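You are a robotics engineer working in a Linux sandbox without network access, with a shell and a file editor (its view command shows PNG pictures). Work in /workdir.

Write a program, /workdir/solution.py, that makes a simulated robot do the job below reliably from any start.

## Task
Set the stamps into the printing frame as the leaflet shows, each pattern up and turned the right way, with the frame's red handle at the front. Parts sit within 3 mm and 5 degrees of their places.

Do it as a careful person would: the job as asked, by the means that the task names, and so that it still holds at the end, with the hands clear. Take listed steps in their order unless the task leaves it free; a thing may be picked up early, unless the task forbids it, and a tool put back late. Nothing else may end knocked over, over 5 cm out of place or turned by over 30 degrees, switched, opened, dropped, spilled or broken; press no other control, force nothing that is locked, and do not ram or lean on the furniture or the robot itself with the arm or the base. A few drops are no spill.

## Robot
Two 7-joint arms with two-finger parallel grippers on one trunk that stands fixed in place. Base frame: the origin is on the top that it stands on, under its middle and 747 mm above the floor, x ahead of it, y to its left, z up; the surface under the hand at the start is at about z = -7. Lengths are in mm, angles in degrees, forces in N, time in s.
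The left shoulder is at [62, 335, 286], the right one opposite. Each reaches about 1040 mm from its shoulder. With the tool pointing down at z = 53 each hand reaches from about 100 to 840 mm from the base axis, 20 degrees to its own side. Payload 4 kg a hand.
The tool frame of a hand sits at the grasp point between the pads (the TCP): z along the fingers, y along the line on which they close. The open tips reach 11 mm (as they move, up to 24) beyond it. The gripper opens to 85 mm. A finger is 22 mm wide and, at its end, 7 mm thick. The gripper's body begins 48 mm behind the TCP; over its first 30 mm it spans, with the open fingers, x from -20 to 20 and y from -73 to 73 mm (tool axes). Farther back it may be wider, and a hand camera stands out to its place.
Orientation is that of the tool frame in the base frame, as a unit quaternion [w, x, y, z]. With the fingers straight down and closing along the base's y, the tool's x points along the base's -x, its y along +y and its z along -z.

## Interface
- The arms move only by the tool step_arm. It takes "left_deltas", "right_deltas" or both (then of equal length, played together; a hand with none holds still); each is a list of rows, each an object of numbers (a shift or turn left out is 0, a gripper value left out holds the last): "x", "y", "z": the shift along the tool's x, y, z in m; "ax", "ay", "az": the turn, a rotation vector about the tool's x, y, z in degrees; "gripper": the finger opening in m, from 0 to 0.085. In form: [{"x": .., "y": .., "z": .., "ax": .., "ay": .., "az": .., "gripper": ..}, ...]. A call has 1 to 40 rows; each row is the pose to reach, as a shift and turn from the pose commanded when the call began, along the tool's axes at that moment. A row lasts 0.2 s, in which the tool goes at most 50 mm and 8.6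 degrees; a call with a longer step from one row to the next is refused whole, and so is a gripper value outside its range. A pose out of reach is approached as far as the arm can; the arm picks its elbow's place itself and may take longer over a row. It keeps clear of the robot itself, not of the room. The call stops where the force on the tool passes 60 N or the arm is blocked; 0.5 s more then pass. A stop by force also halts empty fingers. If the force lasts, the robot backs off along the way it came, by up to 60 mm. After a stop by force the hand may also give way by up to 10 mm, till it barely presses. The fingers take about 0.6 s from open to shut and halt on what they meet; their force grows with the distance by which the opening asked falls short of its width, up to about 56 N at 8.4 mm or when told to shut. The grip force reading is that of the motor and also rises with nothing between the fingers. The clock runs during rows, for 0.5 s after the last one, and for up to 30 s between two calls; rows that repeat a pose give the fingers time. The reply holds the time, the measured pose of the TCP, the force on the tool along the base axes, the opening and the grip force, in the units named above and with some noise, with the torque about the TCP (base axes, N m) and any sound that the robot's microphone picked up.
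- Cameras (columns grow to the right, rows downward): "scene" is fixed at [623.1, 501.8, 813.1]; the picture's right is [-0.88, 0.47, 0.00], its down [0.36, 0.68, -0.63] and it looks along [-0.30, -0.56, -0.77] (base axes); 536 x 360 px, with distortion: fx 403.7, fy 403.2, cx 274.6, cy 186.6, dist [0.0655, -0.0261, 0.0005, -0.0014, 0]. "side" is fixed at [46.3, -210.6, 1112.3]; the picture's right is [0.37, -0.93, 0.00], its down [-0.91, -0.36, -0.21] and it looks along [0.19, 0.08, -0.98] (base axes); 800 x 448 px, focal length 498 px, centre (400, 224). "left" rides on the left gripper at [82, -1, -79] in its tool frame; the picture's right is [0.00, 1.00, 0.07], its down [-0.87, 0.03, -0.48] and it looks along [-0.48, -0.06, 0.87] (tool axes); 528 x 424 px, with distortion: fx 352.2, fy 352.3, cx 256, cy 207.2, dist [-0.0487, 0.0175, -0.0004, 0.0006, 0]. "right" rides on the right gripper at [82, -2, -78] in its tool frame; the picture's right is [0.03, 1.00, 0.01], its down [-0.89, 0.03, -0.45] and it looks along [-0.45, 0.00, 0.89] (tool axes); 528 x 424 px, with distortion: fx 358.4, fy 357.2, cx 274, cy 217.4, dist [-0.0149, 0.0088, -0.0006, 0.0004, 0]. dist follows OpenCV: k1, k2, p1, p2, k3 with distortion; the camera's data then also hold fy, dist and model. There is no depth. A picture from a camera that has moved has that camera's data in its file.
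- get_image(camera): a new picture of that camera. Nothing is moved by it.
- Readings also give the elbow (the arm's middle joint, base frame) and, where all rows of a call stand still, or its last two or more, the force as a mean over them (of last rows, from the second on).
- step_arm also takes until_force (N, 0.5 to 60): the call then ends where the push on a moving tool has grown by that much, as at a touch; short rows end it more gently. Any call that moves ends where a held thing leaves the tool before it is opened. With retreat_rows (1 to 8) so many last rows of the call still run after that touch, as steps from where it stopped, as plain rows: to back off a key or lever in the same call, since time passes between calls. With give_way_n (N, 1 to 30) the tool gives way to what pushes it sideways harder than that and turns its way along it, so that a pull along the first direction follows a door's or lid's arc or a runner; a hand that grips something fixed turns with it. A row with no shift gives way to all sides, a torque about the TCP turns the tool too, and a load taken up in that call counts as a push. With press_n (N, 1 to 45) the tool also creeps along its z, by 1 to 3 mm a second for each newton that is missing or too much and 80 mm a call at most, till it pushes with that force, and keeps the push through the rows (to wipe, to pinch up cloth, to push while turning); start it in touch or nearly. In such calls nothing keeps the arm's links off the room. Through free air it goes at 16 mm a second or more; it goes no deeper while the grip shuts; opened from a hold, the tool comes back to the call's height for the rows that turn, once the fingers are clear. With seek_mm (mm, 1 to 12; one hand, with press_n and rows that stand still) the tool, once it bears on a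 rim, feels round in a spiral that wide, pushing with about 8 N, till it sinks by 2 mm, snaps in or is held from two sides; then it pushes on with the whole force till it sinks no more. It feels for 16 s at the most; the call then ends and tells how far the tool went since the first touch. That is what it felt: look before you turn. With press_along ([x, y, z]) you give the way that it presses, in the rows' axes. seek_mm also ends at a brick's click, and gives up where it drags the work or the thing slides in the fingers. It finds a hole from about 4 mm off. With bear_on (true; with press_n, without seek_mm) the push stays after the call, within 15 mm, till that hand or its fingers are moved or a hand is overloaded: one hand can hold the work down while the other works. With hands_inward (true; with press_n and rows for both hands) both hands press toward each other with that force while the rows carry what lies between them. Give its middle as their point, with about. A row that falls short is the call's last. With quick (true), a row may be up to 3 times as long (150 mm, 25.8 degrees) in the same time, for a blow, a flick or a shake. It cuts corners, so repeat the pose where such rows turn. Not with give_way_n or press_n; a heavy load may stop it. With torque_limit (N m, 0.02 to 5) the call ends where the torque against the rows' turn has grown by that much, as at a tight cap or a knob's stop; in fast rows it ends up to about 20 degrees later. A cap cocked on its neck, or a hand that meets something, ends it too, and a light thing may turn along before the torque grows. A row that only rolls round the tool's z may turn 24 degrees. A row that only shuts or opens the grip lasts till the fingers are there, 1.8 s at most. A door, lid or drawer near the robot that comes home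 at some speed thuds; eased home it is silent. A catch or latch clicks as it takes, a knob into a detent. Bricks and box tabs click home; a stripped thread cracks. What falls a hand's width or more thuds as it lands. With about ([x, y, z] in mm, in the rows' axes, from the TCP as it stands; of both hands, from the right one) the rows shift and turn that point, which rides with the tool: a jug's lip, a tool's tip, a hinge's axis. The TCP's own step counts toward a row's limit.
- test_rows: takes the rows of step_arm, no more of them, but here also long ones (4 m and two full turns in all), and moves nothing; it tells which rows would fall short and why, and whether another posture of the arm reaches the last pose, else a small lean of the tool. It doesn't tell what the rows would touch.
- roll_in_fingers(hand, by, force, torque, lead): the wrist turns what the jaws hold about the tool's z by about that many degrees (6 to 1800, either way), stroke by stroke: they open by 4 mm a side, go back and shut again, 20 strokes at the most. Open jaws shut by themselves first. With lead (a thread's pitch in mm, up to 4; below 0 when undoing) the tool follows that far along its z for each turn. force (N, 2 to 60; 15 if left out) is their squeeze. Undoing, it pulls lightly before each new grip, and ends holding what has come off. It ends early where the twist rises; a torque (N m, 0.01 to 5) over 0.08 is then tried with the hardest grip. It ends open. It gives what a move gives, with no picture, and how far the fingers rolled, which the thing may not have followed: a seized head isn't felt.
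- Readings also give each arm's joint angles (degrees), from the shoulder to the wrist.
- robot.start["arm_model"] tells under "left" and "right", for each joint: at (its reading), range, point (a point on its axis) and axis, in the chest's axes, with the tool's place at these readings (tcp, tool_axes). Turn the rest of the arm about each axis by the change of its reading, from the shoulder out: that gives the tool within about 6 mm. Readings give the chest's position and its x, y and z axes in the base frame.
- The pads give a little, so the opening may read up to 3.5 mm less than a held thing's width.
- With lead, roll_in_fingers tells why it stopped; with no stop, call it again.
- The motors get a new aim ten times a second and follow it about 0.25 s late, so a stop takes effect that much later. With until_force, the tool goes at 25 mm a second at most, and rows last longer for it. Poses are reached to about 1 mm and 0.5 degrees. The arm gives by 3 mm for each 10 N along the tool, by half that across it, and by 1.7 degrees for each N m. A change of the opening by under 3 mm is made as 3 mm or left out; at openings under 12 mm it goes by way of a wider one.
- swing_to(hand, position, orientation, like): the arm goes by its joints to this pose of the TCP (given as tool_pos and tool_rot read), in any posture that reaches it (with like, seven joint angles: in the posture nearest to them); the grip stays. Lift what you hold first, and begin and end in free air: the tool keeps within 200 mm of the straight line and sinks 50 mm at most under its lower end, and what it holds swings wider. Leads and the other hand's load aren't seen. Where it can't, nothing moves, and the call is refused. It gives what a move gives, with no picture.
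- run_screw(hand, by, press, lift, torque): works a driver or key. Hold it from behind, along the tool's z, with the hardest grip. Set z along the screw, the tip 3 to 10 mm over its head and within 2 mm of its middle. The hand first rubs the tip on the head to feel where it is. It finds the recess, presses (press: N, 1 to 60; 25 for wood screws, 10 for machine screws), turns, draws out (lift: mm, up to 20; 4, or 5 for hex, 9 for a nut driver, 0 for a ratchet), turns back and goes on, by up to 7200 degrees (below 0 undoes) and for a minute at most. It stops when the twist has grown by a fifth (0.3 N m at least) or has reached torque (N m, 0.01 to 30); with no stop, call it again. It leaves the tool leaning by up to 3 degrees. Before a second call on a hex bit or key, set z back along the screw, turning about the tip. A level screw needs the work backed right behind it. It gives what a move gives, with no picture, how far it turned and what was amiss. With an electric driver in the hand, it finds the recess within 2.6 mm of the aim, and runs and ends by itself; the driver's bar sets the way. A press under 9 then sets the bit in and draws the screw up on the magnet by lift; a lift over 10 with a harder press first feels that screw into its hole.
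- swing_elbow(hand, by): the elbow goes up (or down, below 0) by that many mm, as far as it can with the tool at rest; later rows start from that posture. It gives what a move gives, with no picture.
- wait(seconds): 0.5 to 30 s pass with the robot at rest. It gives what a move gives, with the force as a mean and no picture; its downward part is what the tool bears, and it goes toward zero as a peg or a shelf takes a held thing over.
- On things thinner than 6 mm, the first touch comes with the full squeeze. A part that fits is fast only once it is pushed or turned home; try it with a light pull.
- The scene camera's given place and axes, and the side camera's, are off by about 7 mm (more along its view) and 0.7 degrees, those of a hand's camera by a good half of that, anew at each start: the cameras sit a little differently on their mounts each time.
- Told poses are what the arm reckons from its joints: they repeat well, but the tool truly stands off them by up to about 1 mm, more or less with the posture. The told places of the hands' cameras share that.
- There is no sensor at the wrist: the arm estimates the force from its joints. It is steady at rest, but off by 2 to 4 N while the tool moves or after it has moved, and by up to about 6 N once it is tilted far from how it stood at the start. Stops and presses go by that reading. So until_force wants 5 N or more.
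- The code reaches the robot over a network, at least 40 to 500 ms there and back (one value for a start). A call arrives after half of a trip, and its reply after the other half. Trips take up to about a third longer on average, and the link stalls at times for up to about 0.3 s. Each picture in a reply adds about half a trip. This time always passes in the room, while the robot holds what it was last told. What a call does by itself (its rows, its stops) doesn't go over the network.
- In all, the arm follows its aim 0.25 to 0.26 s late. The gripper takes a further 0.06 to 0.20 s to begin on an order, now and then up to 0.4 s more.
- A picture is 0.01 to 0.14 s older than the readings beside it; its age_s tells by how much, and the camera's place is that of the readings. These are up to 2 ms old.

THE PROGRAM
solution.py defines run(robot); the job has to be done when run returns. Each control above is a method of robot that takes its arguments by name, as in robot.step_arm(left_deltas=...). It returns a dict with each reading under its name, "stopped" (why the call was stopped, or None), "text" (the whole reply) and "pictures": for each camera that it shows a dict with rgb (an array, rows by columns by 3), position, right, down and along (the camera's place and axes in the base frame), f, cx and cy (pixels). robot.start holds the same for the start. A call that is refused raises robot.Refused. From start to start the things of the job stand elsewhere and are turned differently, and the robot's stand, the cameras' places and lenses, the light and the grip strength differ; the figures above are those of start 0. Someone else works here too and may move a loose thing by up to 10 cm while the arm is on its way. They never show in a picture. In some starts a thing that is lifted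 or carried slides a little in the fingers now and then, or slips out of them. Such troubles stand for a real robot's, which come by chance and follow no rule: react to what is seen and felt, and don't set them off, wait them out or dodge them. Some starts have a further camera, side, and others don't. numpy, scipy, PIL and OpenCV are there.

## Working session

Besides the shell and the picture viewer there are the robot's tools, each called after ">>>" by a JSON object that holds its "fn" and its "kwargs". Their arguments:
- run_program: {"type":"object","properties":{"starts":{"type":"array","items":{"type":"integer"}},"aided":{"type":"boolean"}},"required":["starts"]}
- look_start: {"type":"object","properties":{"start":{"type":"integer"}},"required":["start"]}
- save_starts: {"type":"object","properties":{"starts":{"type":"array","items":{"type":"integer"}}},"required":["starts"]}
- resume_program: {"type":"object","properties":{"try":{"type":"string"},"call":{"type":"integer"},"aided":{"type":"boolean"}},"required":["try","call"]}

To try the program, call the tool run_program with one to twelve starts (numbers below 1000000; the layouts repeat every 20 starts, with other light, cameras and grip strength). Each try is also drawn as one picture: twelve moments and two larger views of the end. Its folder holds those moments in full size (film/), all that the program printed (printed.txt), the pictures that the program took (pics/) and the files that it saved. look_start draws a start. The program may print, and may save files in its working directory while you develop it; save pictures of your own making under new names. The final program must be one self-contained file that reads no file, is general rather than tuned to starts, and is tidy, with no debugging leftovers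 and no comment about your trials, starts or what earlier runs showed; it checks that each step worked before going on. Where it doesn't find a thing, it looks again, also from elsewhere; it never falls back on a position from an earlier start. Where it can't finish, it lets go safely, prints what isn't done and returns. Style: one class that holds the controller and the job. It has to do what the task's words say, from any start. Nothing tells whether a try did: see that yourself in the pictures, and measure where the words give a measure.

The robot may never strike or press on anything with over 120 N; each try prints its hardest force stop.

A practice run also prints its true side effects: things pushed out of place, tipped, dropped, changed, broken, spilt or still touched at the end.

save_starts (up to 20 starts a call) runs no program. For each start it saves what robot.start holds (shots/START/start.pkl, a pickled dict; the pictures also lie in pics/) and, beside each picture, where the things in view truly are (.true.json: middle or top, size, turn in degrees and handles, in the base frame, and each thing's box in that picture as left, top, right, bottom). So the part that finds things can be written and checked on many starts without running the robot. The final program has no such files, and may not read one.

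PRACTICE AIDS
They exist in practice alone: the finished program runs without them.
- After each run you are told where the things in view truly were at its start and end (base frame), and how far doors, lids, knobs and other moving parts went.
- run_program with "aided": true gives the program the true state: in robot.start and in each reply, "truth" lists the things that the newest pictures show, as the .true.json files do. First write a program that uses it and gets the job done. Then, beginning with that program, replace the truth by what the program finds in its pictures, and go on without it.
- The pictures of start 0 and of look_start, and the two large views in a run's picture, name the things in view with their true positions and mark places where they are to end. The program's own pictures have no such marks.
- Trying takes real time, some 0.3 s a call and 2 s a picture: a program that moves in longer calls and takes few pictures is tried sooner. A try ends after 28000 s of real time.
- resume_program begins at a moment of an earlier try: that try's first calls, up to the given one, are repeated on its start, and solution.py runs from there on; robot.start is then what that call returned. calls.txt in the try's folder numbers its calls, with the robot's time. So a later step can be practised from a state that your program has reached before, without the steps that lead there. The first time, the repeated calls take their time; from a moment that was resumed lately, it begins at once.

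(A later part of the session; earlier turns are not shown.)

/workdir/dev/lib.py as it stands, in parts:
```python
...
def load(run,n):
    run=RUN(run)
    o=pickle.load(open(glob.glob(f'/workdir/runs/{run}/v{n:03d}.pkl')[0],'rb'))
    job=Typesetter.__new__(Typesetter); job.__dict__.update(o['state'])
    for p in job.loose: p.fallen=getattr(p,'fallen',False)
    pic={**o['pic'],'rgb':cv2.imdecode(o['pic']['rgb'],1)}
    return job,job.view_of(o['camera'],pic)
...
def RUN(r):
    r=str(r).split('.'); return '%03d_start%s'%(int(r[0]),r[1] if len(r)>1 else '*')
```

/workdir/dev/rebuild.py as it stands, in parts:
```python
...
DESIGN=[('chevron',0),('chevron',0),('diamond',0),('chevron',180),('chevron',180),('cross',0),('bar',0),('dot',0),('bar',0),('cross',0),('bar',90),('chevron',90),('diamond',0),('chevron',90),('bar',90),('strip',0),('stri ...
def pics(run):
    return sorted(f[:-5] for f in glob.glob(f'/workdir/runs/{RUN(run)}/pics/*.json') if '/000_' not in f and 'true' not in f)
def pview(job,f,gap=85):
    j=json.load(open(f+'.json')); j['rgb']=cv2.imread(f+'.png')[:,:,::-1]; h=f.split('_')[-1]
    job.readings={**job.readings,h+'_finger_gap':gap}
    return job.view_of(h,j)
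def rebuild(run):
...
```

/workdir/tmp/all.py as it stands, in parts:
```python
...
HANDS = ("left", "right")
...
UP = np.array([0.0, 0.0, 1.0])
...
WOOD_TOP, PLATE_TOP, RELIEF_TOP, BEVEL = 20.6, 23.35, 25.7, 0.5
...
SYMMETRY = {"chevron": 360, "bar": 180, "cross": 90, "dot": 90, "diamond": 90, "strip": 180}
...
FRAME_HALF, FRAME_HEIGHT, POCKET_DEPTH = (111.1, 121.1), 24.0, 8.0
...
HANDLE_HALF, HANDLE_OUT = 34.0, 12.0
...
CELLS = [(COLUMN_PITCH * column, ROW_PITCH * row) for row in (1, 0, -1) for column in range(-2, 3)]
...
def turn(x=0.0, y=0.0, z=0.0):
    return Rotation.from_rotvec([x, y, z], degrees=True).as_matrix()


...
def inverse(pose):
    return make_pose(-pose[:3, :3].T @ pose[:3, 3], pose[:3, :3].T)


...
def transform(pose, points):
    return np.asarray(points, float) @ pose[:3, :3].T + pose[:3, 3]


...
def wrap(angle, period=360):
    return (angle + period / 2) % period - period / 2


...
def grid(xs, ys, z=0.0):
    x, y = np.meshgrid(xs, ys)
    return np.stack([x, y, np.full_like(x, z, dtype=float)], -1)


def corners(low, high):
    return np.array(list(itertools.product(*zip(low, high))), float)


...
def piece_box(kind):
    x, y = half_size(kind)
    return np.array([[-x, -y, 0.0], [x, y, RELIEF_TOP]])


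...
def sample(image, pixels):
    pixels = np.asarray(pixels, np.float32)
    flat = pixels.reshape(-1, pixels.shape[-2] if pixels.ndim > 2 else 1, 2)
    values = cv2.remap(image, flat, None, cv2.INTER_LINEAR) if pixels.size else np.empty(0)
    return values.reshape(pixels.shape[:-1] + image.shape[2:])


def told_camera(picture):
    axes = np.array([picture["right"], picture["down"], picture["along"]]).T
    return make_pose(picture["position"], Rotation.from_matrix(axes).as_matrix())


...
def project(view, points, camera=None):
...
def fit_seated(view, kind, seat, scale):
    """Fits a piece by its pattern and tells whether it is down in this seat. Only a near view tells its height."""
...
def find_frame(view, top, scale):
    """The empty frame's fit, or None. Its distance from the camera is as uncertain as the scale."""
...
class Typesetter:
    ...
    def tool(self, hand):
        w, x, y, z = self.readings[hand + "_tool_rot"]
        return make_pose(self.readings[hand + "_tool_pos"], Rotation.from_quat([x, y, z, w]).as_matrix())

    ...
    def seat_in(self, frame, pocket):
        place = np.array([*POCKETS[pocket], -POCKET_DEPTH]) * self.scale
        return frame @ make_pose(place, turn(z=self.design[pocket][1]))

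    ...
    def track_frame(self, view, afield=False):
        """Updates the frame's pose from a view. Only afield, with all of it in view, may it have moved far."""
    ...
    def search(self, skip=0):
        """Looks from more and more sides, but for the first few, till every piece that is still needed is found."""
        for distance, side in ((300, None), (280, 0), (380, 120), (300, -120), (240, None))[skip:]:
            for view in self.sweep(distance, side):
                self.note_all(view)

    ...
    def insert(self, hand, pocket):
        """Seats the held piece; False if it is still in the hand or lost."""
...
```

>>> {"fn": "save_starts", "kwargs": {"starts": [730,841,962,1083,1204,1325,1446,1567,1688,1809,1931,2054]}}

```text
shots/730: start.pkl, pics/000_scene.true.json, pics/000_right.true.json, pics/000_left.true.json, pics/000_side.true.json
shots/841: start.pkl, pics/000_scene.true.json, pics/000_right.true.json, pics/000_left.true.json, pics/000_side.true.json
shots/962: start.pkl, pics/000_scene.true.json, pics/000_right.true.json, pics/000_left.true.json, pics/000_side.true.json
shots/1083: start.pkl, pics/000_scene.true.json, pics/000_right.true.json, pics/000_left.true.json, pics/000_side.true.json
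shots/1204: start.pkl, pics/000_scene.true.json, pics/000_right.true.json, pics/000_left.true.json, pics/000_side.true.json
shots/1325: start.pkl, pics/000_scene.true.json, pics/000_right.true.json, pics/000_left.true.json, pics/000_side.true.json
shots/1446: start.pkl, pics/000_scene.true.json, pics/000_right.true.json, pics/000_left.true.json, pics/000_side.true.json
shots/1567: start.pkl, pics/000_scene.true.json, pics/000_right.true.json, pics/000_left.true.json, pics/000_side.true.json
shots/1688: start.pkl, pics/000_scene.true.json, pics/000_right.true.json, pics/000_left.true.json, pics/000_side.true.json
shots/1809: start.pkl, pics/000_scene.true.json, pics/000_right.true.json, pics/000_left.true.json, pics/000_side.true.json
shots/1931: start.pkl, pics/000_scene.true.json, pics/000_right.true.json, pics/000_left.true.json, pics/000_side.true.json
shots/2054: start.pkl, pics/000_scene.true.json, pics/000_right.true.json, pics/000_left.true.json, pics/000_side.true.json
```

View /workdir/runs/033_start2054/film.png

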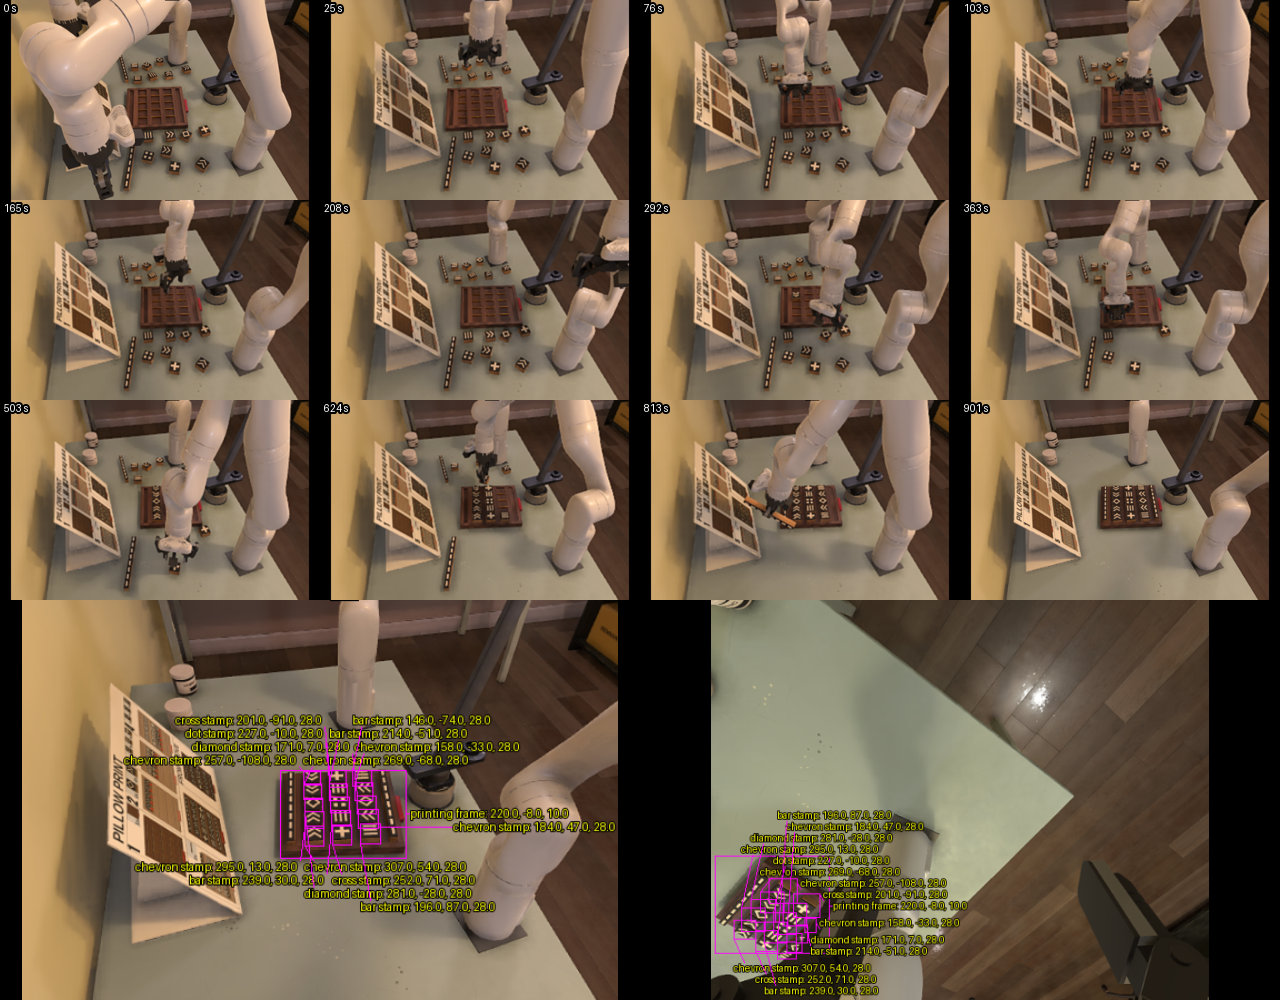

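```bash
cd /workdir && cmp solution.py runs/033_start730/solution.py && echo same; head -110 runs/033_start2054/calls.txt | cut -c1-170
```

```text
same
1 2.8 s test_rows
2 6.3 s step_arm
3 9.9 s step_arm
4 10.3 s test_rows
5 14.4 s step_arm
6 14.8 s get_image
7 15.4 s test_rows
8 19.4 s step_arm
9 19.8 s get_image
10 20.4 s test_rows
11 23.7 s step_arm
12 24.1 s get_image
13 24.7 s test_rows
14 27.9 s step_arm
15 28.4 s get_image
16 29.0 s test_rows
17 32.6 s step_arm
18 36.3 s step_arm
19 36.6 s test_rows
20 40.1 s step_arm
21 43.4 s step_arm
22 43.8 s get_image
23 44.4 s test_rows
24 47.7 s step_arm
25 48.1 s get_image
26 48.7 s test_rows
27 52.5 s step_arm
28 53.0 s get_image
29 53.6 s test_rows
30 56.3 s step_arm
31 56.7 s get_image
32 70.5 s test_rows
33 73.5 s step_arm
34 76.3 s step_arm
35 76.7 s get_image
36 77.5 s test_rows
37 80.1 s step_arm
38 80.5 s get_image
39 81.9 s test_rows
40 85.1 s step_arm
41 87.8 s swing_elbow
42 90.4 s step_arm
43 90.8 s test_rows
44 94.7 s step_arm
45 98.4 s step_arm
46 98.8 s get_image
47 99.4 s test_rows
48 103.3 s step_arm
49 103.7 s get_image
50 104.3 s test_rows
51 107.6 s step_arm
52 108.0 s get_image
53 108.6 s test_rows
54 112.0 s step_arm
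55 112.4 s get_image
56 113.1 s test_rows
57 116.1 s step_arm
58 120.4 s step_arm
59 122.4 s swing_elbow
60 122.8 s test_rows
61 127.1 s step_arm
62 131.2 s step_arm
63 131.6 s get_image
64 132.2 s test_rows
65 135.5 s step_arm
66 135.9 s get_image
67 136.6 s test_rows
68 139.9 s step_arm
69 140.3 s get_image
70 143.3 s swing_elbow
71 143.7 s test_rows
72 147.0 s step_arm
73 147.4 s get_image
74 164.8 s swing_elbow
75 165.2 s test_rows
76 168.1 s step_arm
77 170.8 s step_arm
78 171.2 s get_image
79 175.4 s step_arm
80 177.1 s step_arm
81 183.7 s test_rows
82 187.2 s step_arm
83 187.6 s get_image
84 190.1 s test_rows
85 193.6 s step_arm
86 193.9 s get_image
87 196.9 s swing_elbow
88 197.3 s test_rows
89 201.0 s step_arm
90 201.4 s test_rows
91 208.2 s step_arm
92 212.3 s step_arm
93 216.4 s step_arm
94 216.8 s get_image
95 220.5 s swing_elbow
96 220.9 s test_rows
97 223.4 s step_arm
98 223.8 s get_image
99 224.9 s test_rows
100 225.3 s test_rows
101 225.7 s test_rows
102 226.2 s test_rows
103 226.6 s test_rows
104 227.0 s test_rows
105 227.4 s test_rows
106 227.9 s test_rows
107 228.3 s test_rows
108 232.8 s step_arm
109 237.3 s step_arm
110 241.6 s step_arm
```

```bash
cd /workdir && cat dev/lib.py | head -40; for s in 730 841 962 1083 1204 1325 1446 1567 1688 1809 1931 2054; do echo $s $(ls runs/033_start$s/pics/*.png | wc -l) $(ls runs/033_start$s/pics/*.png | tail -7 | xargs -n1 basename); done
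```

```text
import pickle,json,glob,time,sys
src=''.join(open(f).read() for f in sorted(glob.glob('/workdir/src/*.py')))
exec(compile(src,'/workdir/tmp/all.py','exec')); open('/workdir/tmp/all.py','w').write(src)
np.set_printoptions(precision=2,suppress=True,linewidth=170)
def quatR(q): return Rotation.from_quat([q[1],q[2],q[3],q[0]]).as_matrix()
def startview(s,h):
    d=pickle.load(open(f'/workdir/shots/{s}/start.pkl','rb'))
    v=make_view(d['pictures'][h]); tool=make_pose(d[h+'_tool_pos'],quatR(d[h+'_tool_rot']))
    return v,inverse(tool)@v.told
def loadview(f,s,gap=85):
    o=pickle.load(open(f,'rb')); h=list(o['pictures'])[0]
    v=make_view(o['pictures'][h]); v.hand=h; v.mount=startview(s,h)[1]; v.tool=v.told@inverse(v.mount)
    if 'last' in o: gap=o['last'][h+'_finger_gap']
    return hiding(v,[transform(v.tool,corners(*b)) for b in hand_boxes(gap)[:6]],8)
def draw(v,items,z=2):
    im=cv2.resize((v.rgb*(0.55+0.45*v.free[...,None]))[:,:,::-1].clip(0,255).astype(np.uint8),None,fx=z,fy=z,interpolation=cv2.INTER_CUBIC)
    for fit,scale,label in items:
        if len(fit.points):
            for p in project(v,transform(fit.pose,fit.points*scale)): cv2.circle(im,tuple(np.round((p+.5)*z-.5).astype(int)),1 if z>1.5 else 0,(0,255,0),-1)
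        cv2.putText(im,label,tuple((project(v,fit.pose[:3,3])*z).astype(int)),0,.4,(0,255,255),1)
    return im
def sheet(ims,n,name):
    ims=ims+[np.zeros_like(ims[0])]*(-len(ims)%n)
    cv2.imwrite(name,np.vstack([np.hstack(ims[i:i+n]) for i in range(0,len(ims),n)]))
def load(run,n):
    run=RUN(run)
    o=pickle.load(open(glob.glob(f'/workdir/runs/{run}/v{n:03d}.pkl')[0],'rb'))
    job=Typesetter.__new__(Typesetter); job.__dict__.update(o['state'])
    for p in job.loose: p.fallen=getattr(p,'fallen',False)
    pic={**o['pic'],'rgb':cv2.imdecode(o['pic']['rgb'],1)}
    return job,job.view_of(o['camera'],pic)
def count(run): return len(glob.glob(f'/workdir/runs/{RUN(run)}/v*.pkl'))
def dd(m): return np.r_[m[:3,3],turn_of(m)]
def RUN(r):
    r=str(r).split('.'); return '%03d_start%s'%(int(r[0]),r[1] if len(r)>1 else '*')
730 70 356_right.png 363_right.png 370_right.png 373_right.png 380_right.png 386_right.png 390_right.png
841 70 368_left.png 376_left.png 383_left.png 386_left.png 393_left.png 399_left.png 402_left.png
962 70 353_right.png 360_right.png 367_right.png 370_right.png 377_right.png 383_right.png 388_right.png
1083 72 403_right.png 410_right.png 417_right.png 421_right.png 428_right.png 434_right.png 437_right.png
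1204 73 390_left.png 398_left.png 404_left.png 407_left.png 414_left.png 421_left.png 424_left.png
1325 75 404_right.png 411_right.png 414_right.png 421_right.png 429_right.png 436_right.png 439_right.png
1446 71 365_right.png 372_right.png 380_right.png 383_right.png 390_right.png 396_right.png 399_right.png
1567 75 390_right.png 397_right.png 404_right.png 407_right.png 415_right.png 421_right.png 424_right.png
1688 73 396_left.png 404_left.png 411_left.png 417_right.png 424_right.png 431_right.png 434_right.png
1809 76 416_right.png 424_right.png 431_right.png 434_right.png 442_right.png 448_right.png 451_right.png
1931 78 392_right.png 396_right.png 403_right.png 406_right.png 413_right.png 419_right.png 423_right.png
2054 84 461_left.png 464_left.png 492_right.png 500_right.png 507_right.png 513_right.png 516_right.png
```

```bash
cd /workdir/dev && cat > check33.py <<'EOF'
from rebuild import *
# true end poses as printed by run 033: frame (x y z turn); stamps in the order of the list
K='chevron chevron diamond chevron chevron cross bar dot bar cross bar chevron diamond chevron bar'.split()
E={730:"340 10 6 -88;400 52 23 -88;398 91 23 -88;400 12 23 -178;292 -31 23 2;403 -67 23 92;348 -70 23 -88;294 -71 23 -178;346 10 23 2;289 89 23 2;344 90 23 -178;345 50 23 -88;402 -28 23 92;292 8 23 92;290 48 23 2;348 -30 23 -88",
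841:"320 -43 12 -96;263 -80 30 -6;393 35 30 -96;385 -49 30 -6;379 -92 30 84;375 -135 30 84;317 -128 30 -96;259 -121 30 174;326 -44 30 84;322 -86 30 -96;335 41 30 -96;277 48 30 -6;273 5 30 -6;268 -36 30 174;389 -8 30 -96;331 -1 30 -96",
962:"505 -24 3 -2;461 -74 21 89;465 41 21 -2;504 -75 21 178;549 39 21 178;423 42 21 -2;590 -20 21 -92;420 -73 21 -92;506 -18 21 -92;464 -17 21 -2;422 -15 21 88;548 -19 21 178;591 37 21 178;507 39 21 -92;546 -76 21 88;587 -78 21 88",
1083:"243 -70 6 -86;196 -37 22 4;302 -103 22 94;199 -73 22 4;201 -110 22 4;295 7 22 -86;254 -144 22 94;252 -107 22 -86;249 -70 22 -176;247 -33 22 -86;244 4 22 94;203 -147 22 4;305 -140 22 94;300 -67 22 4;297 -30 22 -86;194 1 22 -176",
1204:"279 -39 6 -99;223 -71 24 -9;235 9 24 -9;340 -49 24 -9;328 -129 24 81;352 32 24 -99;272 -120 24 171;217 -112 24 171;285 -40 24 171;242 49 24 -9;298 41 24 -9;279 -80 24 -99;334 -88 24 81;230 -31 24 171;347 -9 24 -99;291 0 24 81",
1325:"316 -24 4 -67;388 -37 21 112;286 -80 21 23;373 0 21 113;255 -5 21 23;341 75 21 -68;291 54 21 113;239 32 21 -157;322 -21 21 113;337 -58 21 -67;353 -96 21 113;302 -118 21 -157;357 38 21 -67;270 -42 21 113;404 -75 21 113;305 16 21 113",
1446:"325 20 5 -83;385 69 23 -83;399 -56 23 96;390 27 23 7;269 56 23 6;279 -28 23 7;342 -64 23 -83;264 98 23 -173;332 20 23 7;326 62 23 -83;322 104 23 -173;284 -70 23 -173;380 112 23 -83;274 14 23 97;394 -14 23 97;337 -22 23 -83",
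1567:"308 -7 5 -87;367 80 23 -87;259 -52 23 3;371 -3 23 93;374 -44 23 93;377 -86 23 93;319 -89 23 -177;312 36 23 -87;315 -7 23 -177;253 74 23 3;310 76 23 3;317 -47 23 -87;370 39 23 -87;257 -9 23 93;255 31 23 3;262 -93 23 3",
1688:"314 -141 12 -89;372 -61 28 -89;375 -179 28 91;266 -143 28 -179;376 -219 28 91;374 -101 28 -89;319 -62 28 -179;319 -102 28 -89;320 -141 28 1;263 -64 28 -179;322 -220 28 -89;321 -181 28 91;265 -103 28 1;374 -140 28 -179;267 -182 28 1;268 -221 28 -179",
1809:"331 10 6 -74;370 111 24 -74;382 70 24 -74;394 28 24 -74;293 -46 24 16;419 -54 24 106;361 -71 24 -74;305 -88 24 -163;338 12 24 16;350 -29 24 -74;313 95 24 -74;326 54 24 -74;269 36 24 16;281 -4 24 106;406 -12 24 106;257 78 24 -164",
1931:"359 62 11 -76;302 89 28 14;428 37 28 104;312 50 28 14;321 11 28 14;438 -2 28 104;346 142 28 -166;375 24 28 104;365 63 28 14;331 -28 28 14;385 -15 28 14;292 128 28 -166;409 116 28 -76;419 76 28 -166;400 154 28 -76;356 102 28 -76",
2054:"220 -8 10 -107;269 -68 28 73;158 -33 28 -17;171 7 28 -17;257 -108 28 73;307 54 28 -107;252 71 28 73;214 -51 28 73;227 -10 28 -107;146 -74 28 -17;201 -91 28 -17;239 30 28 -107;295 13 28 -107;281 -28 28 -107;184 47 28 -17;196 87 28 163"}
for s,t in E.items():
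    A=np.array([[float(x) for x in r.split()] for r in t.split(';')]); F,S=A[0],A[1:]
    L=(np.c_[S[:,:2]-F[:2],0*S[:,0]]@turn(z=F[3]))[:,:2]
    sc=np.std(L-L.mean(0))/np.std(CELLS); L-=[0,HANDLE_OUT/2*sc]   # the frame's box includes the handle
    C=np.array(CELLS)*sc; idx=np.linalg.norm(L[:,None]-C,axis=2).argmin(1)
    ok=sorted(idx)==list(range(15)) and all(DESIGN[i][0]==k for i,k in zip(idx,K))
    print(s,'kinds ok',ok,'max off %.1f mm'%np.linalg.norm(L-C[idx],axis=1).max(),'max turn %.0f'%max(abs(wrap(y-F[3]-DESIGN[i][1],SYMMETRY[k])) for y,i,k in zip(S[:,3],idx,K)),'z-frame',set(S[:,2]-F[2]),'scale %.3f'%sc)
EOF
OMP_NUM_THREADS=1 python check33.py
```

```text
730 kinds ok True max off 1.2 mm max turn 0 z-frame {np.float64(17.0)} scale 0.991
841 kinds ok True max off 1.6 mm max turn 0 z-frame {np.float64(18.0)} scale 1.059
962 kinds ok True max off 1.2 mm max turn 1 z-frame {np.float64(18.0)} scale 1.043
1083 kinds ok True max off 1.3 mm max turn 0 z-frame {np.float64(16.0)} scale 0.919
1204 kinds ok True max off 1.1 mm max turn 0 z-frame {np.float64(18.0)} scale 1.013
1325 kinds ok True max off 1.5 mm max turn 1 z-frame {np.float64(17.0)} scale 1.008
1446 kinds ok True max off 1.5 mm max turn 1 z-frame {np.float64(18.0)} scale 1.052
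1567 kinds ok True max off 1.6 mm max turn 0 z-frame {np.float64(18.0)} scale 1.036
1688 kinds ok True max off 1.7 mm max turn 0 z-frame {np.float64(16.0)} scale 0.981
1809 kinds ok True max off 1.5 mm max turn 1 z-frame {np.float64(18.0)} scale 1.071
1931 kinds ok True max off 1.4 mm max turn 0 z-frame {np.float64(17.0)} scale 1.001
2054 kinds ok True max off 1.3 mm max turn 0 z-frame {np.float64(18.0)} scale 1.052
```

```bash
cd /workdir/dev && cat > strips33.py <<'EOF'
from rebuild import *
s=sys.argv[1]; run='33.'+s
job=rebuild(run); P=pics(run); job.seated=set(range(17))
v=pview(job,P[-1]); ok=job.track_frame(v,True)
out=[f'{s} tracked {ok} scale {job.scale:.3f} frame {job.frame[:3,3]}']
for f in P[-12:]:
    v=pview(job,f,25 if f!=P[-1] else 85); job.track_frame(v)
    for p in (15,16):
        seat=job.seat_in(job.frame,p); ft=fit_seated(v,'strip',seat,job.scale)
        d=np.linalg.norm(v.camera[:3,3]-seat[:3,3])
        if ft.good and (d<200 or f==P[-1]):
            top=corners(*piece_box('strip')*job.scale)[1::2]; e=transform(ft.pose,top)-transform(seat,top)
            out.append('   %s strip %d dist %.0f q %.2f l %.2f shown %.2f off %.1f rise %.1f..%.1f down %s'%(f.split('/')[-1],p,d,ft.quality,ft.likeness,ft.shown,np.hypot(*e.T[:2]).max(),e[:,2].min(),e[:,2].max(),ft.down))
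print('\n'.join(out))
v=pview(job,P[-1]); job.track_frame(v)
g=grid(np.arange(-125,125,0.62),np.arange(135,-145,-0.62),RELIEF_TOP-POCKET_DEPTH)
im=sample(v.rgb,project(v,transform(job.frame,g*job.scale)))[:,:,::-1]; im=(255*(im/np.percentile(im,99.5)).clip(0,1)**0.75).astype(np.uint8).copy()
cv2.putText(im,s,(4,16),0,.6,(0,255,0),2); cv2.imwrite(f'/workdir/tmp/end_{s}.png',im)
EOF
nproc; echo 730 841 962 1083 1204 1325 1446 1567 1688 1809 1931 2054 | tr ' ' '\n' | OMP_NUM_THREADS=1 xargs -P4 -n1 python strips33.py
python - <<'EOF'
import cv2,numpy as np
S=[730,841,962,1083,1204,1325,1446,1567,1688,1809,1931,2054]
I=[cv2.imread(f'/workdir/tmp/end_{s}.png') for s in S]
cv2.imwrite('/workdir/tmp/ends33.png',np.vstack([np.hstack(I[i:i+4]) for i in (0,4,8)]))
EOF
```

```text
2
962 tracked True scale 1.045 frame [504.74 -18.19  16.19]
   367_right strip 16 dist 183 q 1.00 l 0.97 shown 1.00 off 0.7 rise -0.1..0.3 down True
   383_right strip 15 dist 195 q 1.00 l 0.98 shown 0.80 off 0.6 rise -0.5..-0.0 down True
   388_right strip 15 dist 343 q 1.00 l 0.97 shown 1.00 off 0.4 rise -0.0..0.2 down True
   388_right strip 16 dist 350 q 1.00 l 0.98 shown 0.99 off 0.7 rise 0.0..0.0 down True
841 tracked True scale 1.066 frame [326.77 -43.21  22.53]
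   383_left strip 16 dist 173 q 1.00 l 0.93 shown 0.88 off 0.5 rise -1.5..-0.0 down True
   399_left strip 15 dist 179 q 1.00 l 0.96 shown 0.86 off 0.3 rise -0.4..0.0 down True
   402_left strip 15 dist 333 q 1.00 l 0.98 shown 1.00 off 0.3 rise -0.1..0.1 down True
   402_left strip 16 dist 335 q 1.00 l 0.98 shown 0.95 off 0.6 rise -0.1..0.0 down True
1083 tracked True scale 0.921 frame [248.52 -70.17  16.83]
   417_right strip 15 dist 173 q 1.00 l 0.97 shown 1.00 off 0.9 rise -0.9..0.3 down True
   434_right strip 16 dist 173 q 1.00 l 0.97 shown 1.00 off 0.7 rise -0.5..-0.0 down True
   437_right strip 15 dist 338 q 1.00 l 0.98 shown 1.00 off 0.9 rise 0.0..0.0 down True
   437_right strip 16 dist 332 q 1.00 l 0.99 shown 1.00 off 0.5 rise -0.1..0.0 down True
730 tracked True scale 0.994 frame [346.23  10.68  18.39]
   370_right strip 16 dist 174 q 1.00 l 0.97 shown 1.00 off 0.8 rise -1.2..-0.2 down True
   386_right strip 15 dist 173 q 1.00 l 0.96 shown 1.00 off 0.7 rise -0.8..0.1 down True
   390_right strip 15 dist 339 q 1.00 l 0.98 shown 1.00 off 0.8 rise -0.0..-0.0 down True
   390_right strip 16 dist 331 q 1.00 l 0.99 shown 1.00 off 0.6 rise -0.1..-0.0 down True
1204 tracked True scale 1.018 frame [284.44 -39.55  18.64]
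   404_left strip 16 dist 184 q 1.00 l 0.95 shown 0.97 off 0.5 rise -1.2..0.2 down True
   421_left strip 15 dist 185 q 1.00 l 0.96 shown 0.97 off 0.7 rise -1.0..-0.3 down True
   424_left strip 15 dist 341 q 1.00 l 0.98 shown 1.00 off 0.7 rise -0.1..0.0 down True
   424_left strip 16 dist 341 q 1.00 l 0.98 shown 1.00 off 0.6 rise 0.0..0.1 down True
1325 tracked True scale 1.011 frame [321.39 -21.14  13.73]
   411_right strip 16 dist 189 q 1.00 l 0.95 shown 1.00 off 0.5 rise -0.3..0.3 down True
   436_right strip 15 dist 191 q 1.00 l 0.97 shown 1.00 off 0.5 rise -0.9..-0.0 down True
   439_right strip 15 dist 347 q 1.00 l 0.98 shown 1.00 off 0.3 rise -0.0..0.0 down True
   439_right strip 16 dist 341 q 1.00 l 0.99 shown 1.00 off 0.6 rise -0.0..0.0 down True
1446 tracked True scale 1.053 frame [331.8   20.63  16.54]
   380_right strip 16 dist 178 q 1.00 l 0.94 shown 0.89 off 0.4 rise -0.8..0.5 down True
   396_right strip 15 dist 162 q 1.00 l 0.96 shown 0.88 off 0.3 rise -0.3..0.7 down True
   399_right strip 15 dist 340 q 1.00 l 0.97 shown 1.00 off 0.6 rise 0.0..0.2 down True
   399_right strip 16 dist 330 q 1.00 l 0.98 shown 1.00 off 0.6 rise -0.2..0.1 down True
1567 tracked True scale 1.039 frame [314.9   -6.07  18.67]
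   404_right strip 16 dist 185 q 1.00 l 0.97 shown 0.96 off 0.7 rise -1.3..0.2 down True
   421_right strip 15 dist 183 q 1.00 l 0.96 shown 0.94 off 0.8 rise -0.5..0.3 down True
   424_right strip 15 dist 348 q 1.00 l 0.98 shown 1.00 off 1.0 rise -0.0..-0.0 down True
   424_right strip 16 dist 335 q 1.00 l 0.99 shown 1.00 off 0.5 rise -0.1..-0.1 down True
1688 tracked True scale 0.986 frame [ 320.89 -141.87   21.46]
   411_left strip 16 dist 177 q 1.00 l 0.92 shown 1.00 off 0.5 rise -1.1..-0.2 down True
   431_right strip 15 dist 181 q 1.00 l 0.95 shown 0.97 off 0.6 rise 0.4..0.6 down True
   434_right strip 15 dist 337 q 1.00 l 0.99 shown 0.97 off 0.2 rise 0.0..0.1 down True
   434_right strip 16 dist 349 q 1.00 l 0.98 shown 1.00 off 0.4 rise -0.0..-0.0 down True
1809 tracked True scale 1.070 frame [336.65  11.74  19.68]
   431_right strip 16 dist 169 q 1.00 l 0.96 shown 0.97 off 0.7 rise -0.9..0.3 down True
   448_right strip 15 dist 167 q 1.00 l 0.97 shown 0.96 off 0.5 rise -0.1..0.2 down True
   451_right strip 15 dist 328 q 1.00 l 0.99 shown 1.00 off 0.6 rise -0.1..-0.0 down True
   451_right strip 16 dist 337 q 1.00 l 0.98 shown 0.94 off 0.7 rise -0.2..-0.1 down True
2054 tracked True scale 1.056 frame [226.67 -10.01  25.13]
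   451_left strip 15 dist 179 q 1.00 l 0.97 shown 0.97 off 0.6 rise -0.2..0.3 down True
   500_right strip 15 dist 161 q 1.00 l 0.95 shown 0.55 off 0.7 rise -0.1..0.5 down True
   513_right strip 16 dist 185 q 1.00 l 0.96 shown 1.00 off 0.6 rise -0.9..0.1 down True
   516_right strip 15 dist 340 q 1.00 l 0.99 shown 1.00 off 0.6 rise -0.0..0.1 down True
   516_right strip 16 dist 339 q 1.00 l 0.99 shown 1.00 off 0.8 rise -0.2..-0.1 down True
1931 tracked True scale 1.005 frame [365.64  63.7   23.86]
   392_right strip 16 dist 178 q 1.00 l 0.96 shown 0.99 off 0.5 rise -0.3..-0.0 down True
   419_right strip 15 dist 184 q 1.00 l 0.97 shown 1.00 off 0.3 rise -0.2..0.6 down True
   423_right strip 15 dist 341 q 1.00 l 0.96 shown 0.90 off 0.7 rise -0.0..0.1 down True
   423_right strip 16 dist 334 q 1.00 l 0.98 shown 1.00 off 0.4 rise -0.1..0.1 down True
```

View /workdir/tmp/ends33.png

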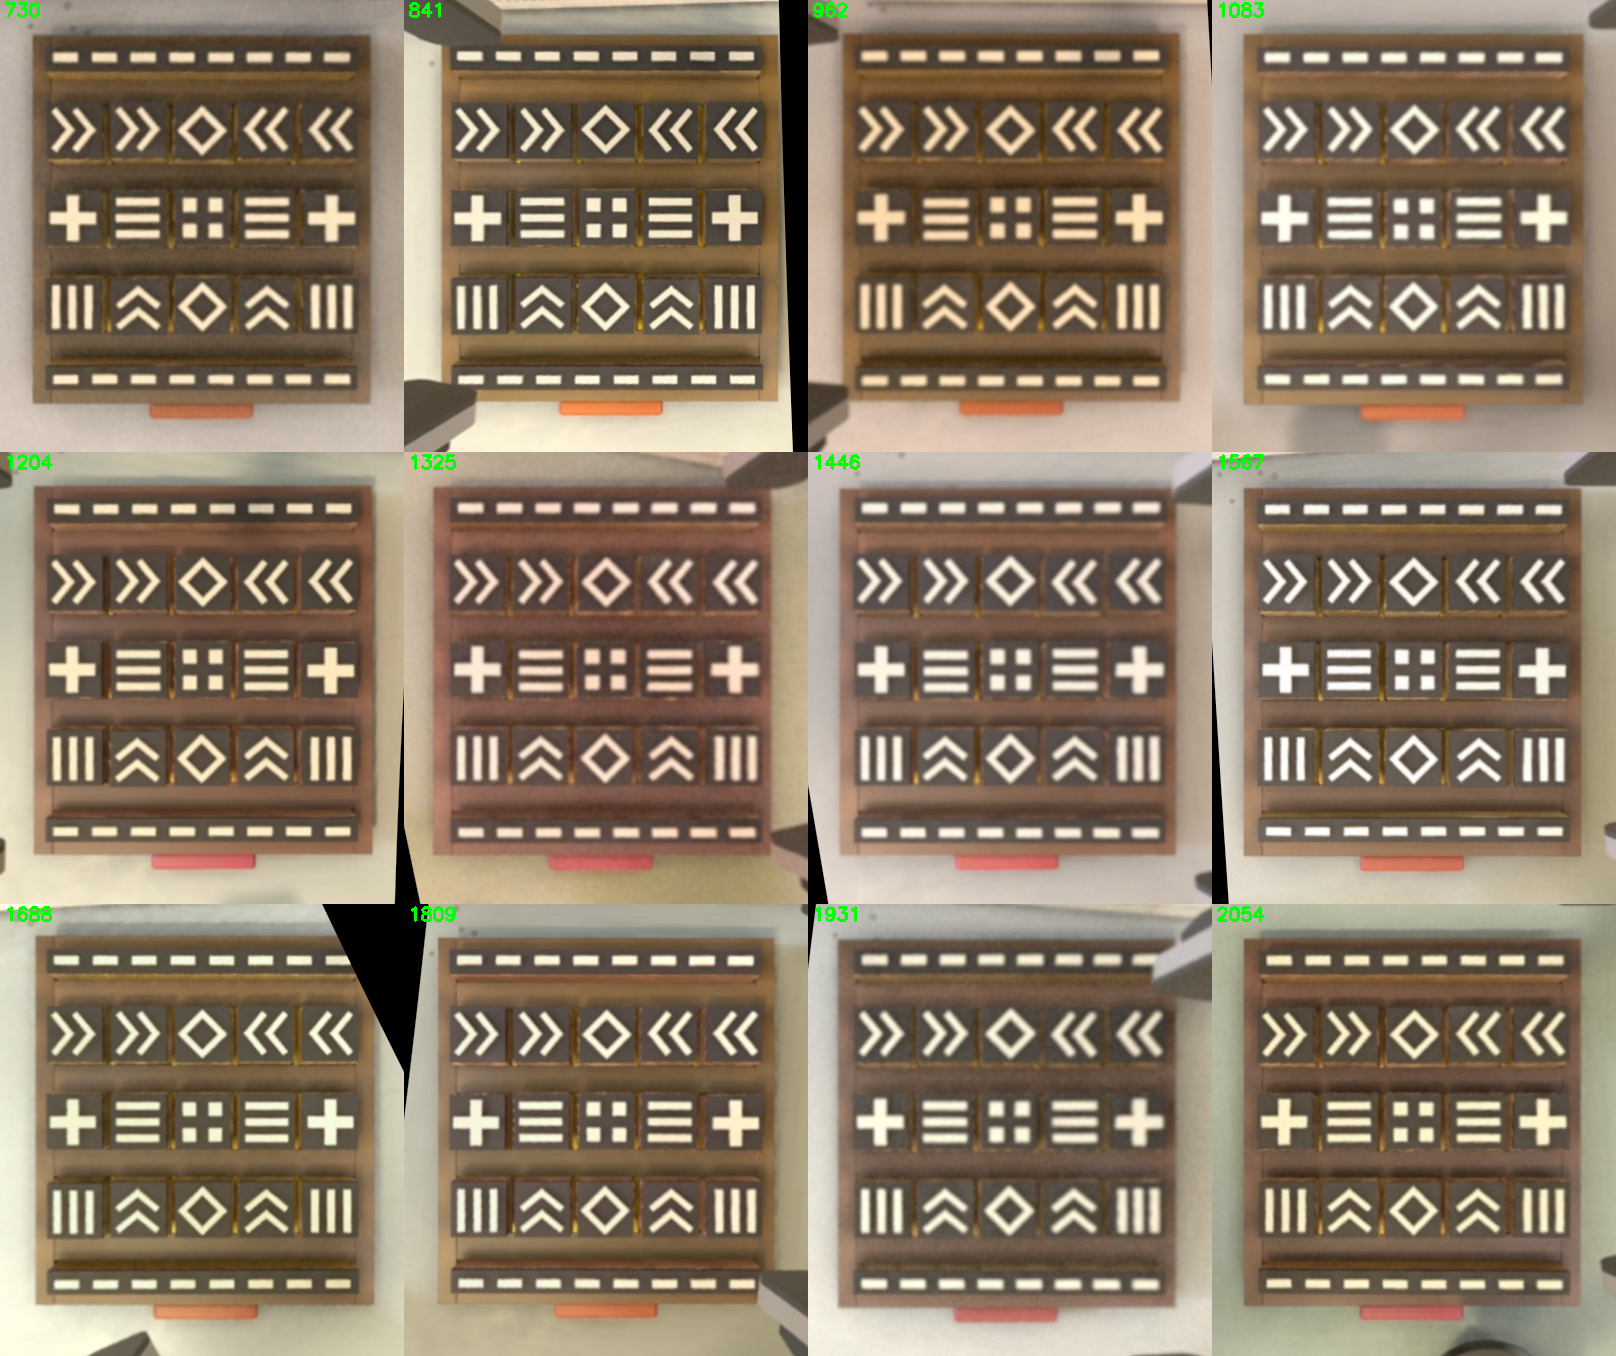

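```bash
cd /workdir/dev && cat > /tmp/m2054.py <<'EOF'
import sys; sys.path.insert(0,'/workdir/dev')
from rebuild import *
job=rebuild('33.2054'); job.seated=set()
for f in pics('33.2054')[:20]:
    if f.endswith(('scene','side')): continue
    v=pview(job,f); ft=find_frame(v,job.table+24*job.scale,job.scale)
    print(f.split('/')[-1],'tool',v.tool[:3,3],'frame',ft and ft.pose[:3,3])
EOF
OMP_NUM_THREADS=1 python /tmp/m2054.py; sed -n 385,470p /workdir/runs/033_start2054/calls.txt | awk '{printf "%s:%s:%s ", $1,$2,$4}'
```

```text
008_left tool [305.44  31.08 258.04] frame [287.28 -21.61  24.79]
012_left tool [254.69 -15.5  123.13] frame None
015_left tool [274.12  -3.14 264.12] frame [287.12 -21.25  24.98]
019_left tool [286.37  -6.93 126.44] frame None
028_right tool [256.5   -8.54 272.51] frame [288.18 -20.38  24.92]
032_right tool [296.8  -61.11 128.89] frame [288.4  -20.78  24.76]
035_right tool [248.26 -25.2  270.49] frame [287.94 -20.16  25.1 ]
039_right tool [271.14  -4.71 137.13] frame [288.23 -20.7   24.62]
045_right tool [288.15 -20.65  76.16] frame None
048_right tool [290.1  -54.58 329.84] frame [226.79 -10.55  24.13]
059_left tool [185.43  17.24 259.44] frame [224.96 -10.61  25.25]
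063_left tool [224.96  18.61 123.34] frame [237.72  30.33  24.79]
066_left tool [213.26 -19.65 263.3 ] frame [224.96 -10.54  24.99]
070_left tool [233.92 -17.72 127.58] frame [212.75 -50.81  25.02]
080_right tool [200.45  -3.67 272.86] frame [226.4  -10.45  24.21]
084_right tool [240.19 -55.57 129.31] frame [226.32 -11.17  23.93]
087_right tool [195.62 -31.13 270.1 ] frame [226.6  -10.63  24.58]
092_right tool [215.47   0.46 137.38] frame [226.46 -10.99  24.26]
098_right tool [226.78 -10.95  73.62] frame None
105_right tool [ 329.05 -167.27  255.55] frame None
385:739.7:step_arm 386:740.1:get_image 387:741.0:test_rows 388:744.6:step_arm 389:747.9:step_arm 390:748.4:get_image 391:750.3:step_arm 392:752.0:step_arm 393:753.7:step_arm 394:755.3:step_arm 395:755.7:test_rows 396:759.8:step_arm 397:760.2:get_image 398:760.9:test_rows 399:765.7:step_arm 400:767.6:step_arm 401:769.1:step_arm 402:770.6:step_arm 403:771.0:get_image 404:771.8:test_rows 405:774.5:step_arm 406:774.8:get_image 407:776.8:step_arm 408:778.5:step_arm 409:780.4:step_arm 410:782.1:step_arm 411:782.5:test_rows 412:784.4:step_arm 413:784.7:get_image 414:788.0:test_rows 415:789.5:step_arm 416:789.8:get_image 417:794.8:swing_elbow 418:795.2:test_rows 419:798.5:step_arm 420:801.6:step_arm 421:803.3:step_arm 422:805.0:step_arm 423:806.6:step_arm 424:808.4:step_arm 425:808.8:test_rows 426:813.5:step_arm 427:818.7:step_arm 428:819.2:test_rows 429:822.5:step_arm 430:826.5:step_arm 431:830.0:step_arm 432:831.7:step_arm 433:833.2:step_arm 434:834.8:step_arm 435:835.4:test_rows 436:839.4:step_arm 437:842.2:swing_elbow 438:845.5:step_arm 439:847.3:swing_elbow 440:850.6:step_arm 441:851.0:test_rows 442:853.9:step_arm 443:854.3:get_image 444:855.8:step_arm 445:858.7:step_arm 446:860.2:step_arm 447:861.9:step_arm 448:862.4:test_rows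 449:863.6:step_arm 450:864.0:get_image 451:866.7:step_arm 452:868.4:step_arm 453:870.1:step_arm 454:872.3:step_arm 455:872.7:test_rows 456:876.8:step_arm 457:877.2:get_image 458:877.9:test_rows 459:882.9:step_arm 460:884.3:step_arm 461:886.0:step_arm 462:887.7:step_arm 463:888.0:get_image 464:888.7:test_rows 465:890.6:step_arm 466:891.0:get_image 467:892.5:test_rows 468:895.4:step_arm 469:898.1:swing_elbow 470:901.2:step_arm 
```

```bash
cd /workdir/dev && cat > /tmp/seq33.py <<'EOF'
import sys,re; sys.path.insert(0,'/workdir/dev')
from rebuild import *
for s in (730,841,962,1083,1204,1325,1446,1567,1688,1809,1931,2054):
    run=f'33.{s}'; job=rebuild(run); P=pics(run)
    v=pview(job,P[-1]); job.seated=set(range(17)); job.track_frame(v,True)
    calls=[l.split()[3] for l in open(f'/workdir/runs/{RUN(run)}/calls.txt')]
    segs=''.join({'step_arm':'s','test_rows':'t','get_image':'|'}.get(c,'') for c in calls).split('|')
    out=[]
    for f,seg in zip(P,segs):
        j=json.load(open(f+'.json')); h=f.split('_')[-1]
        if h not in HANDS: out.append('F'); continue
        tool=told_camera(j)@inverse(job.brackets[h]); loc=transform(inverse(job.frame),transform(tool,20*UP))/job.scale
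        over=(np.abs(loc[:2])<FRAME_HALF).all(); high=tool[2,3]-job.table>112
        c='H' if high else ('O' if over else 'p')
        if c=='O' and re.search('tssss+$',seg) and out and out[-1][0]=='O': c='R'
        out.append(c+f.split('/')[-1][:3])
    t=' '.join(out); t=re.sub(r'p\d+ O\d+ R\d+','.',t)
    print(s,len(P),len(segs)-1,t[t.find('.')-16:])
EOF
OMP_NUM_THREADS=1 python /tmp/seq33.py
```

```text
730 66 66  H062 H065 H069 . . . . . . . . . . . . . . . . . H390
841 66 66  H068 H071 H075 . . . . . . . . . . . . . . . . . H402
962 66 66  H039 H042 H047 . . . . . p148 O156 O165 R172 . . . . . . . . p321 p328 . . . H388
1083 68 68  H073 H076 H080 . . . . . . . . . . . . . . p368 p377 . . . H437
1204 69 69  H067 H071 H074 . . . . . . . . p227 O236 O244 R251 . . . . . p358 p366 . . . H424
1325 71 71  H084 p090 H098 . p120 . . . . . . . . . . . . p348 . . . p414 O421 O429 R436 H439
1446 67 67  H060 H063 H067 . . . . . . . . . . . . . . p340 . . . H399
1567 71 71  H070 H074 H077 . . . . . . . . . . . . . . p352 p359 . . . H424
1688 69 69  H068 H071 H075 . . . . . . . . . . . . . . p351 p358 p365 . . . H434
1809 72 72  H066 H069 H081 . . . . p161 H171 . . p212 O219 O228 R234 . . . . . . . p370 p377 . p409 O416 O424 R431 . H451
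1931 74 74  H079 H082 H086 . p108 . . . . . . . p239 O247 O255 R262 . . . . . . . p396 H403 . H423
2054 80 80  H118 H123 H141 . . . . . . . . . . . . . . . . p454 H461 H464 p492 . H516
```

```bash
cd /workdir && python - <<'EOF'
import cv2,glob,numpy as np
def sheet(L,name,n):
    I=[]
    for s,k in L:
        im=cv2.imread(glob.glob(f'runs/033_start{s}/pics/{k:03d}_*.png')[0]).astype(np.float32)
        im=(255*(im/np.percentile(im,99.5)).clip(0,1)**.8).astype(np.uint8); im=cv2.resize(im,(396,318),interpolation=cv2.INTER_AREA)
        cv2.putText(im,f'{s} #{k}',(4,16),0,.6,(0,255,0),2); I.append(im)
    I+=[I[0]*0]*(-len(I)%n); cv2.imwrite(name,np.vstack([np.hstack(I[i:i+n]) for i in range(0,len(I),n)]))
sheet([(1325,90),(1325,98),(1809,161),(1809,171),(1931,396),(1931,403),(1931,406),(1931,413),(2054,454),(2054,461),(2054,464),(2054,492)],'tmp/an1.png',4)
sheet([(962,156),(962,165),(1204,236),(1204,244),(1325,421),(1325,429),(1809,219),(1809,228),(1809,416),(1809,424),(1931,247),(1931,255)],'tmp/an2.png',4)
EOF
for s in 1325 1809 1931 962 1204; do echo $s; awk '{c=$4=="step_arm"?"s":$4=="test_rows"?"t":$4=="get_image"?"| ":"e"; printf "%s",c}' runs/033_start$s/calls.txt; echo; done
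```

```text
1325
tssetss| ts| ts| ts| etsstss| ts| ts| ts| ts| sststss| ts| ts| ts| tssetttstsss| etss| ssssts| ts| ssssts| tssss| ts| ssssstss| ssssets| tssss| ts| ssssts| tssss| tss| ssssts| tssss| ts| ssssts| tssss| ts| ssssts| tssss| ts| ssssts| tssss| ts| ssssts| tssss| ts| ssssts| tssss| tsstss| ssssets| tssss| ts| ssssts| tssss| tss| sssstss| tssss| ts| ssssts| tssss| ts| etss| ssssts| tssss| tsstsssets| ssssets| tssss| ts| ssssts| tssss| ts| ssssts| tssssts| tssss| ts| ts
1809
tssts| ts| ts| ts| tsstss| ets| ts| ts| ts| sstssetsss| ts| ts| ts| tssetsss| tss| ssssts| tssss| ts| ssssts| tssss| ets| ssssts| tssss| ts| ssssts| tssss| tss| sssststs| ts| ssssts| tssss| ets| ssssts| tssss| tss| ssssts| tssssts| tssss| ts| ssssts| tssss| ts| ssssts| tssss| tsstss| ssssets| tssss| ts| ssssts| tssss| ts| ssssts| tssss| ts| ssssets| tssss| tssetss| ssssets| tssss| ts| ssstss| sssetttts| sssstsss| tssss| etss| ssssts| tssssts| tssss| ts| ssssets| tssss| ts| ts
1931
setsss| | | tssts| ts| ts| ets| etsstss| ts| ts| ts| ts| sstsstss| ts| ts| ts| ts| ts| ts| ssssts| tssss| ts| ts| ssssts| tssss| ts| ssssts| tssss| ts| ssssts| tssss| tss| ssssetss| tssss| ts| ssssts| tssss| ts| ssssts| tssss| ts| ssssts| tssss| ts| ssssts| tssssts| tssss| tssetsess| ssssts| tssss| ets| ssssts| tssss| ts| ssssts| tssss| tss| sssstss| tssss| ts| ssssts| tssss| ts| ssssts| tssss| tss| ssssts| tssss| ts| ssssts| ts| ssssts| tssss| ts| tss
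962
tsts| ts| ts| ts| ts| ssts| ts| ts| ts| ts| ets| ts| ssssts| tssss| ets| ssssts| tssss| tss| sssstss| tssss| ts| ssssts| tssss| ts| ssssts| tssss| ts| ssssts| tssssts| tssss| ts| ssssts| tssss| ts| ssssts| tssss| ts| ssssts| tssss| ts| ssssts| tssss| ts| ssssts| tssss| ts| ssssts| tssss| tss| ssssetss| tssss| ts| ssssetss| tssss| etss| ssssts| ssssts| ssssts| tssss| ts| ssssts| tssss| ts| ssssts| tssss| ets| tss
1204
etssts| ts| ts| ts| tsstss| ts| ts| ts| tss| ssets| ts| tsetsss| ts| ts| ts| ssssts| tssss| ts| ssssts| tssss| ts| ssssts| tssss| ts| ssssts| tssss| ts| sssstss| tssss| tsss| ssssets| tssss| ts| ssssts| tssss| ts| ssssts| tssss| tss| ssssets| tssssts| tssss| tststss| ssssets| tssss| ts| ssssts| tssss| tss| sssstss| tssss| ts| ssssts| tssss| tssettsss| sssstss| tssss| tss| ssssets| ssssts| ssssts| tssss| ts| ssssts| tssss| ts| ssssts| tssss| ts| tss
```

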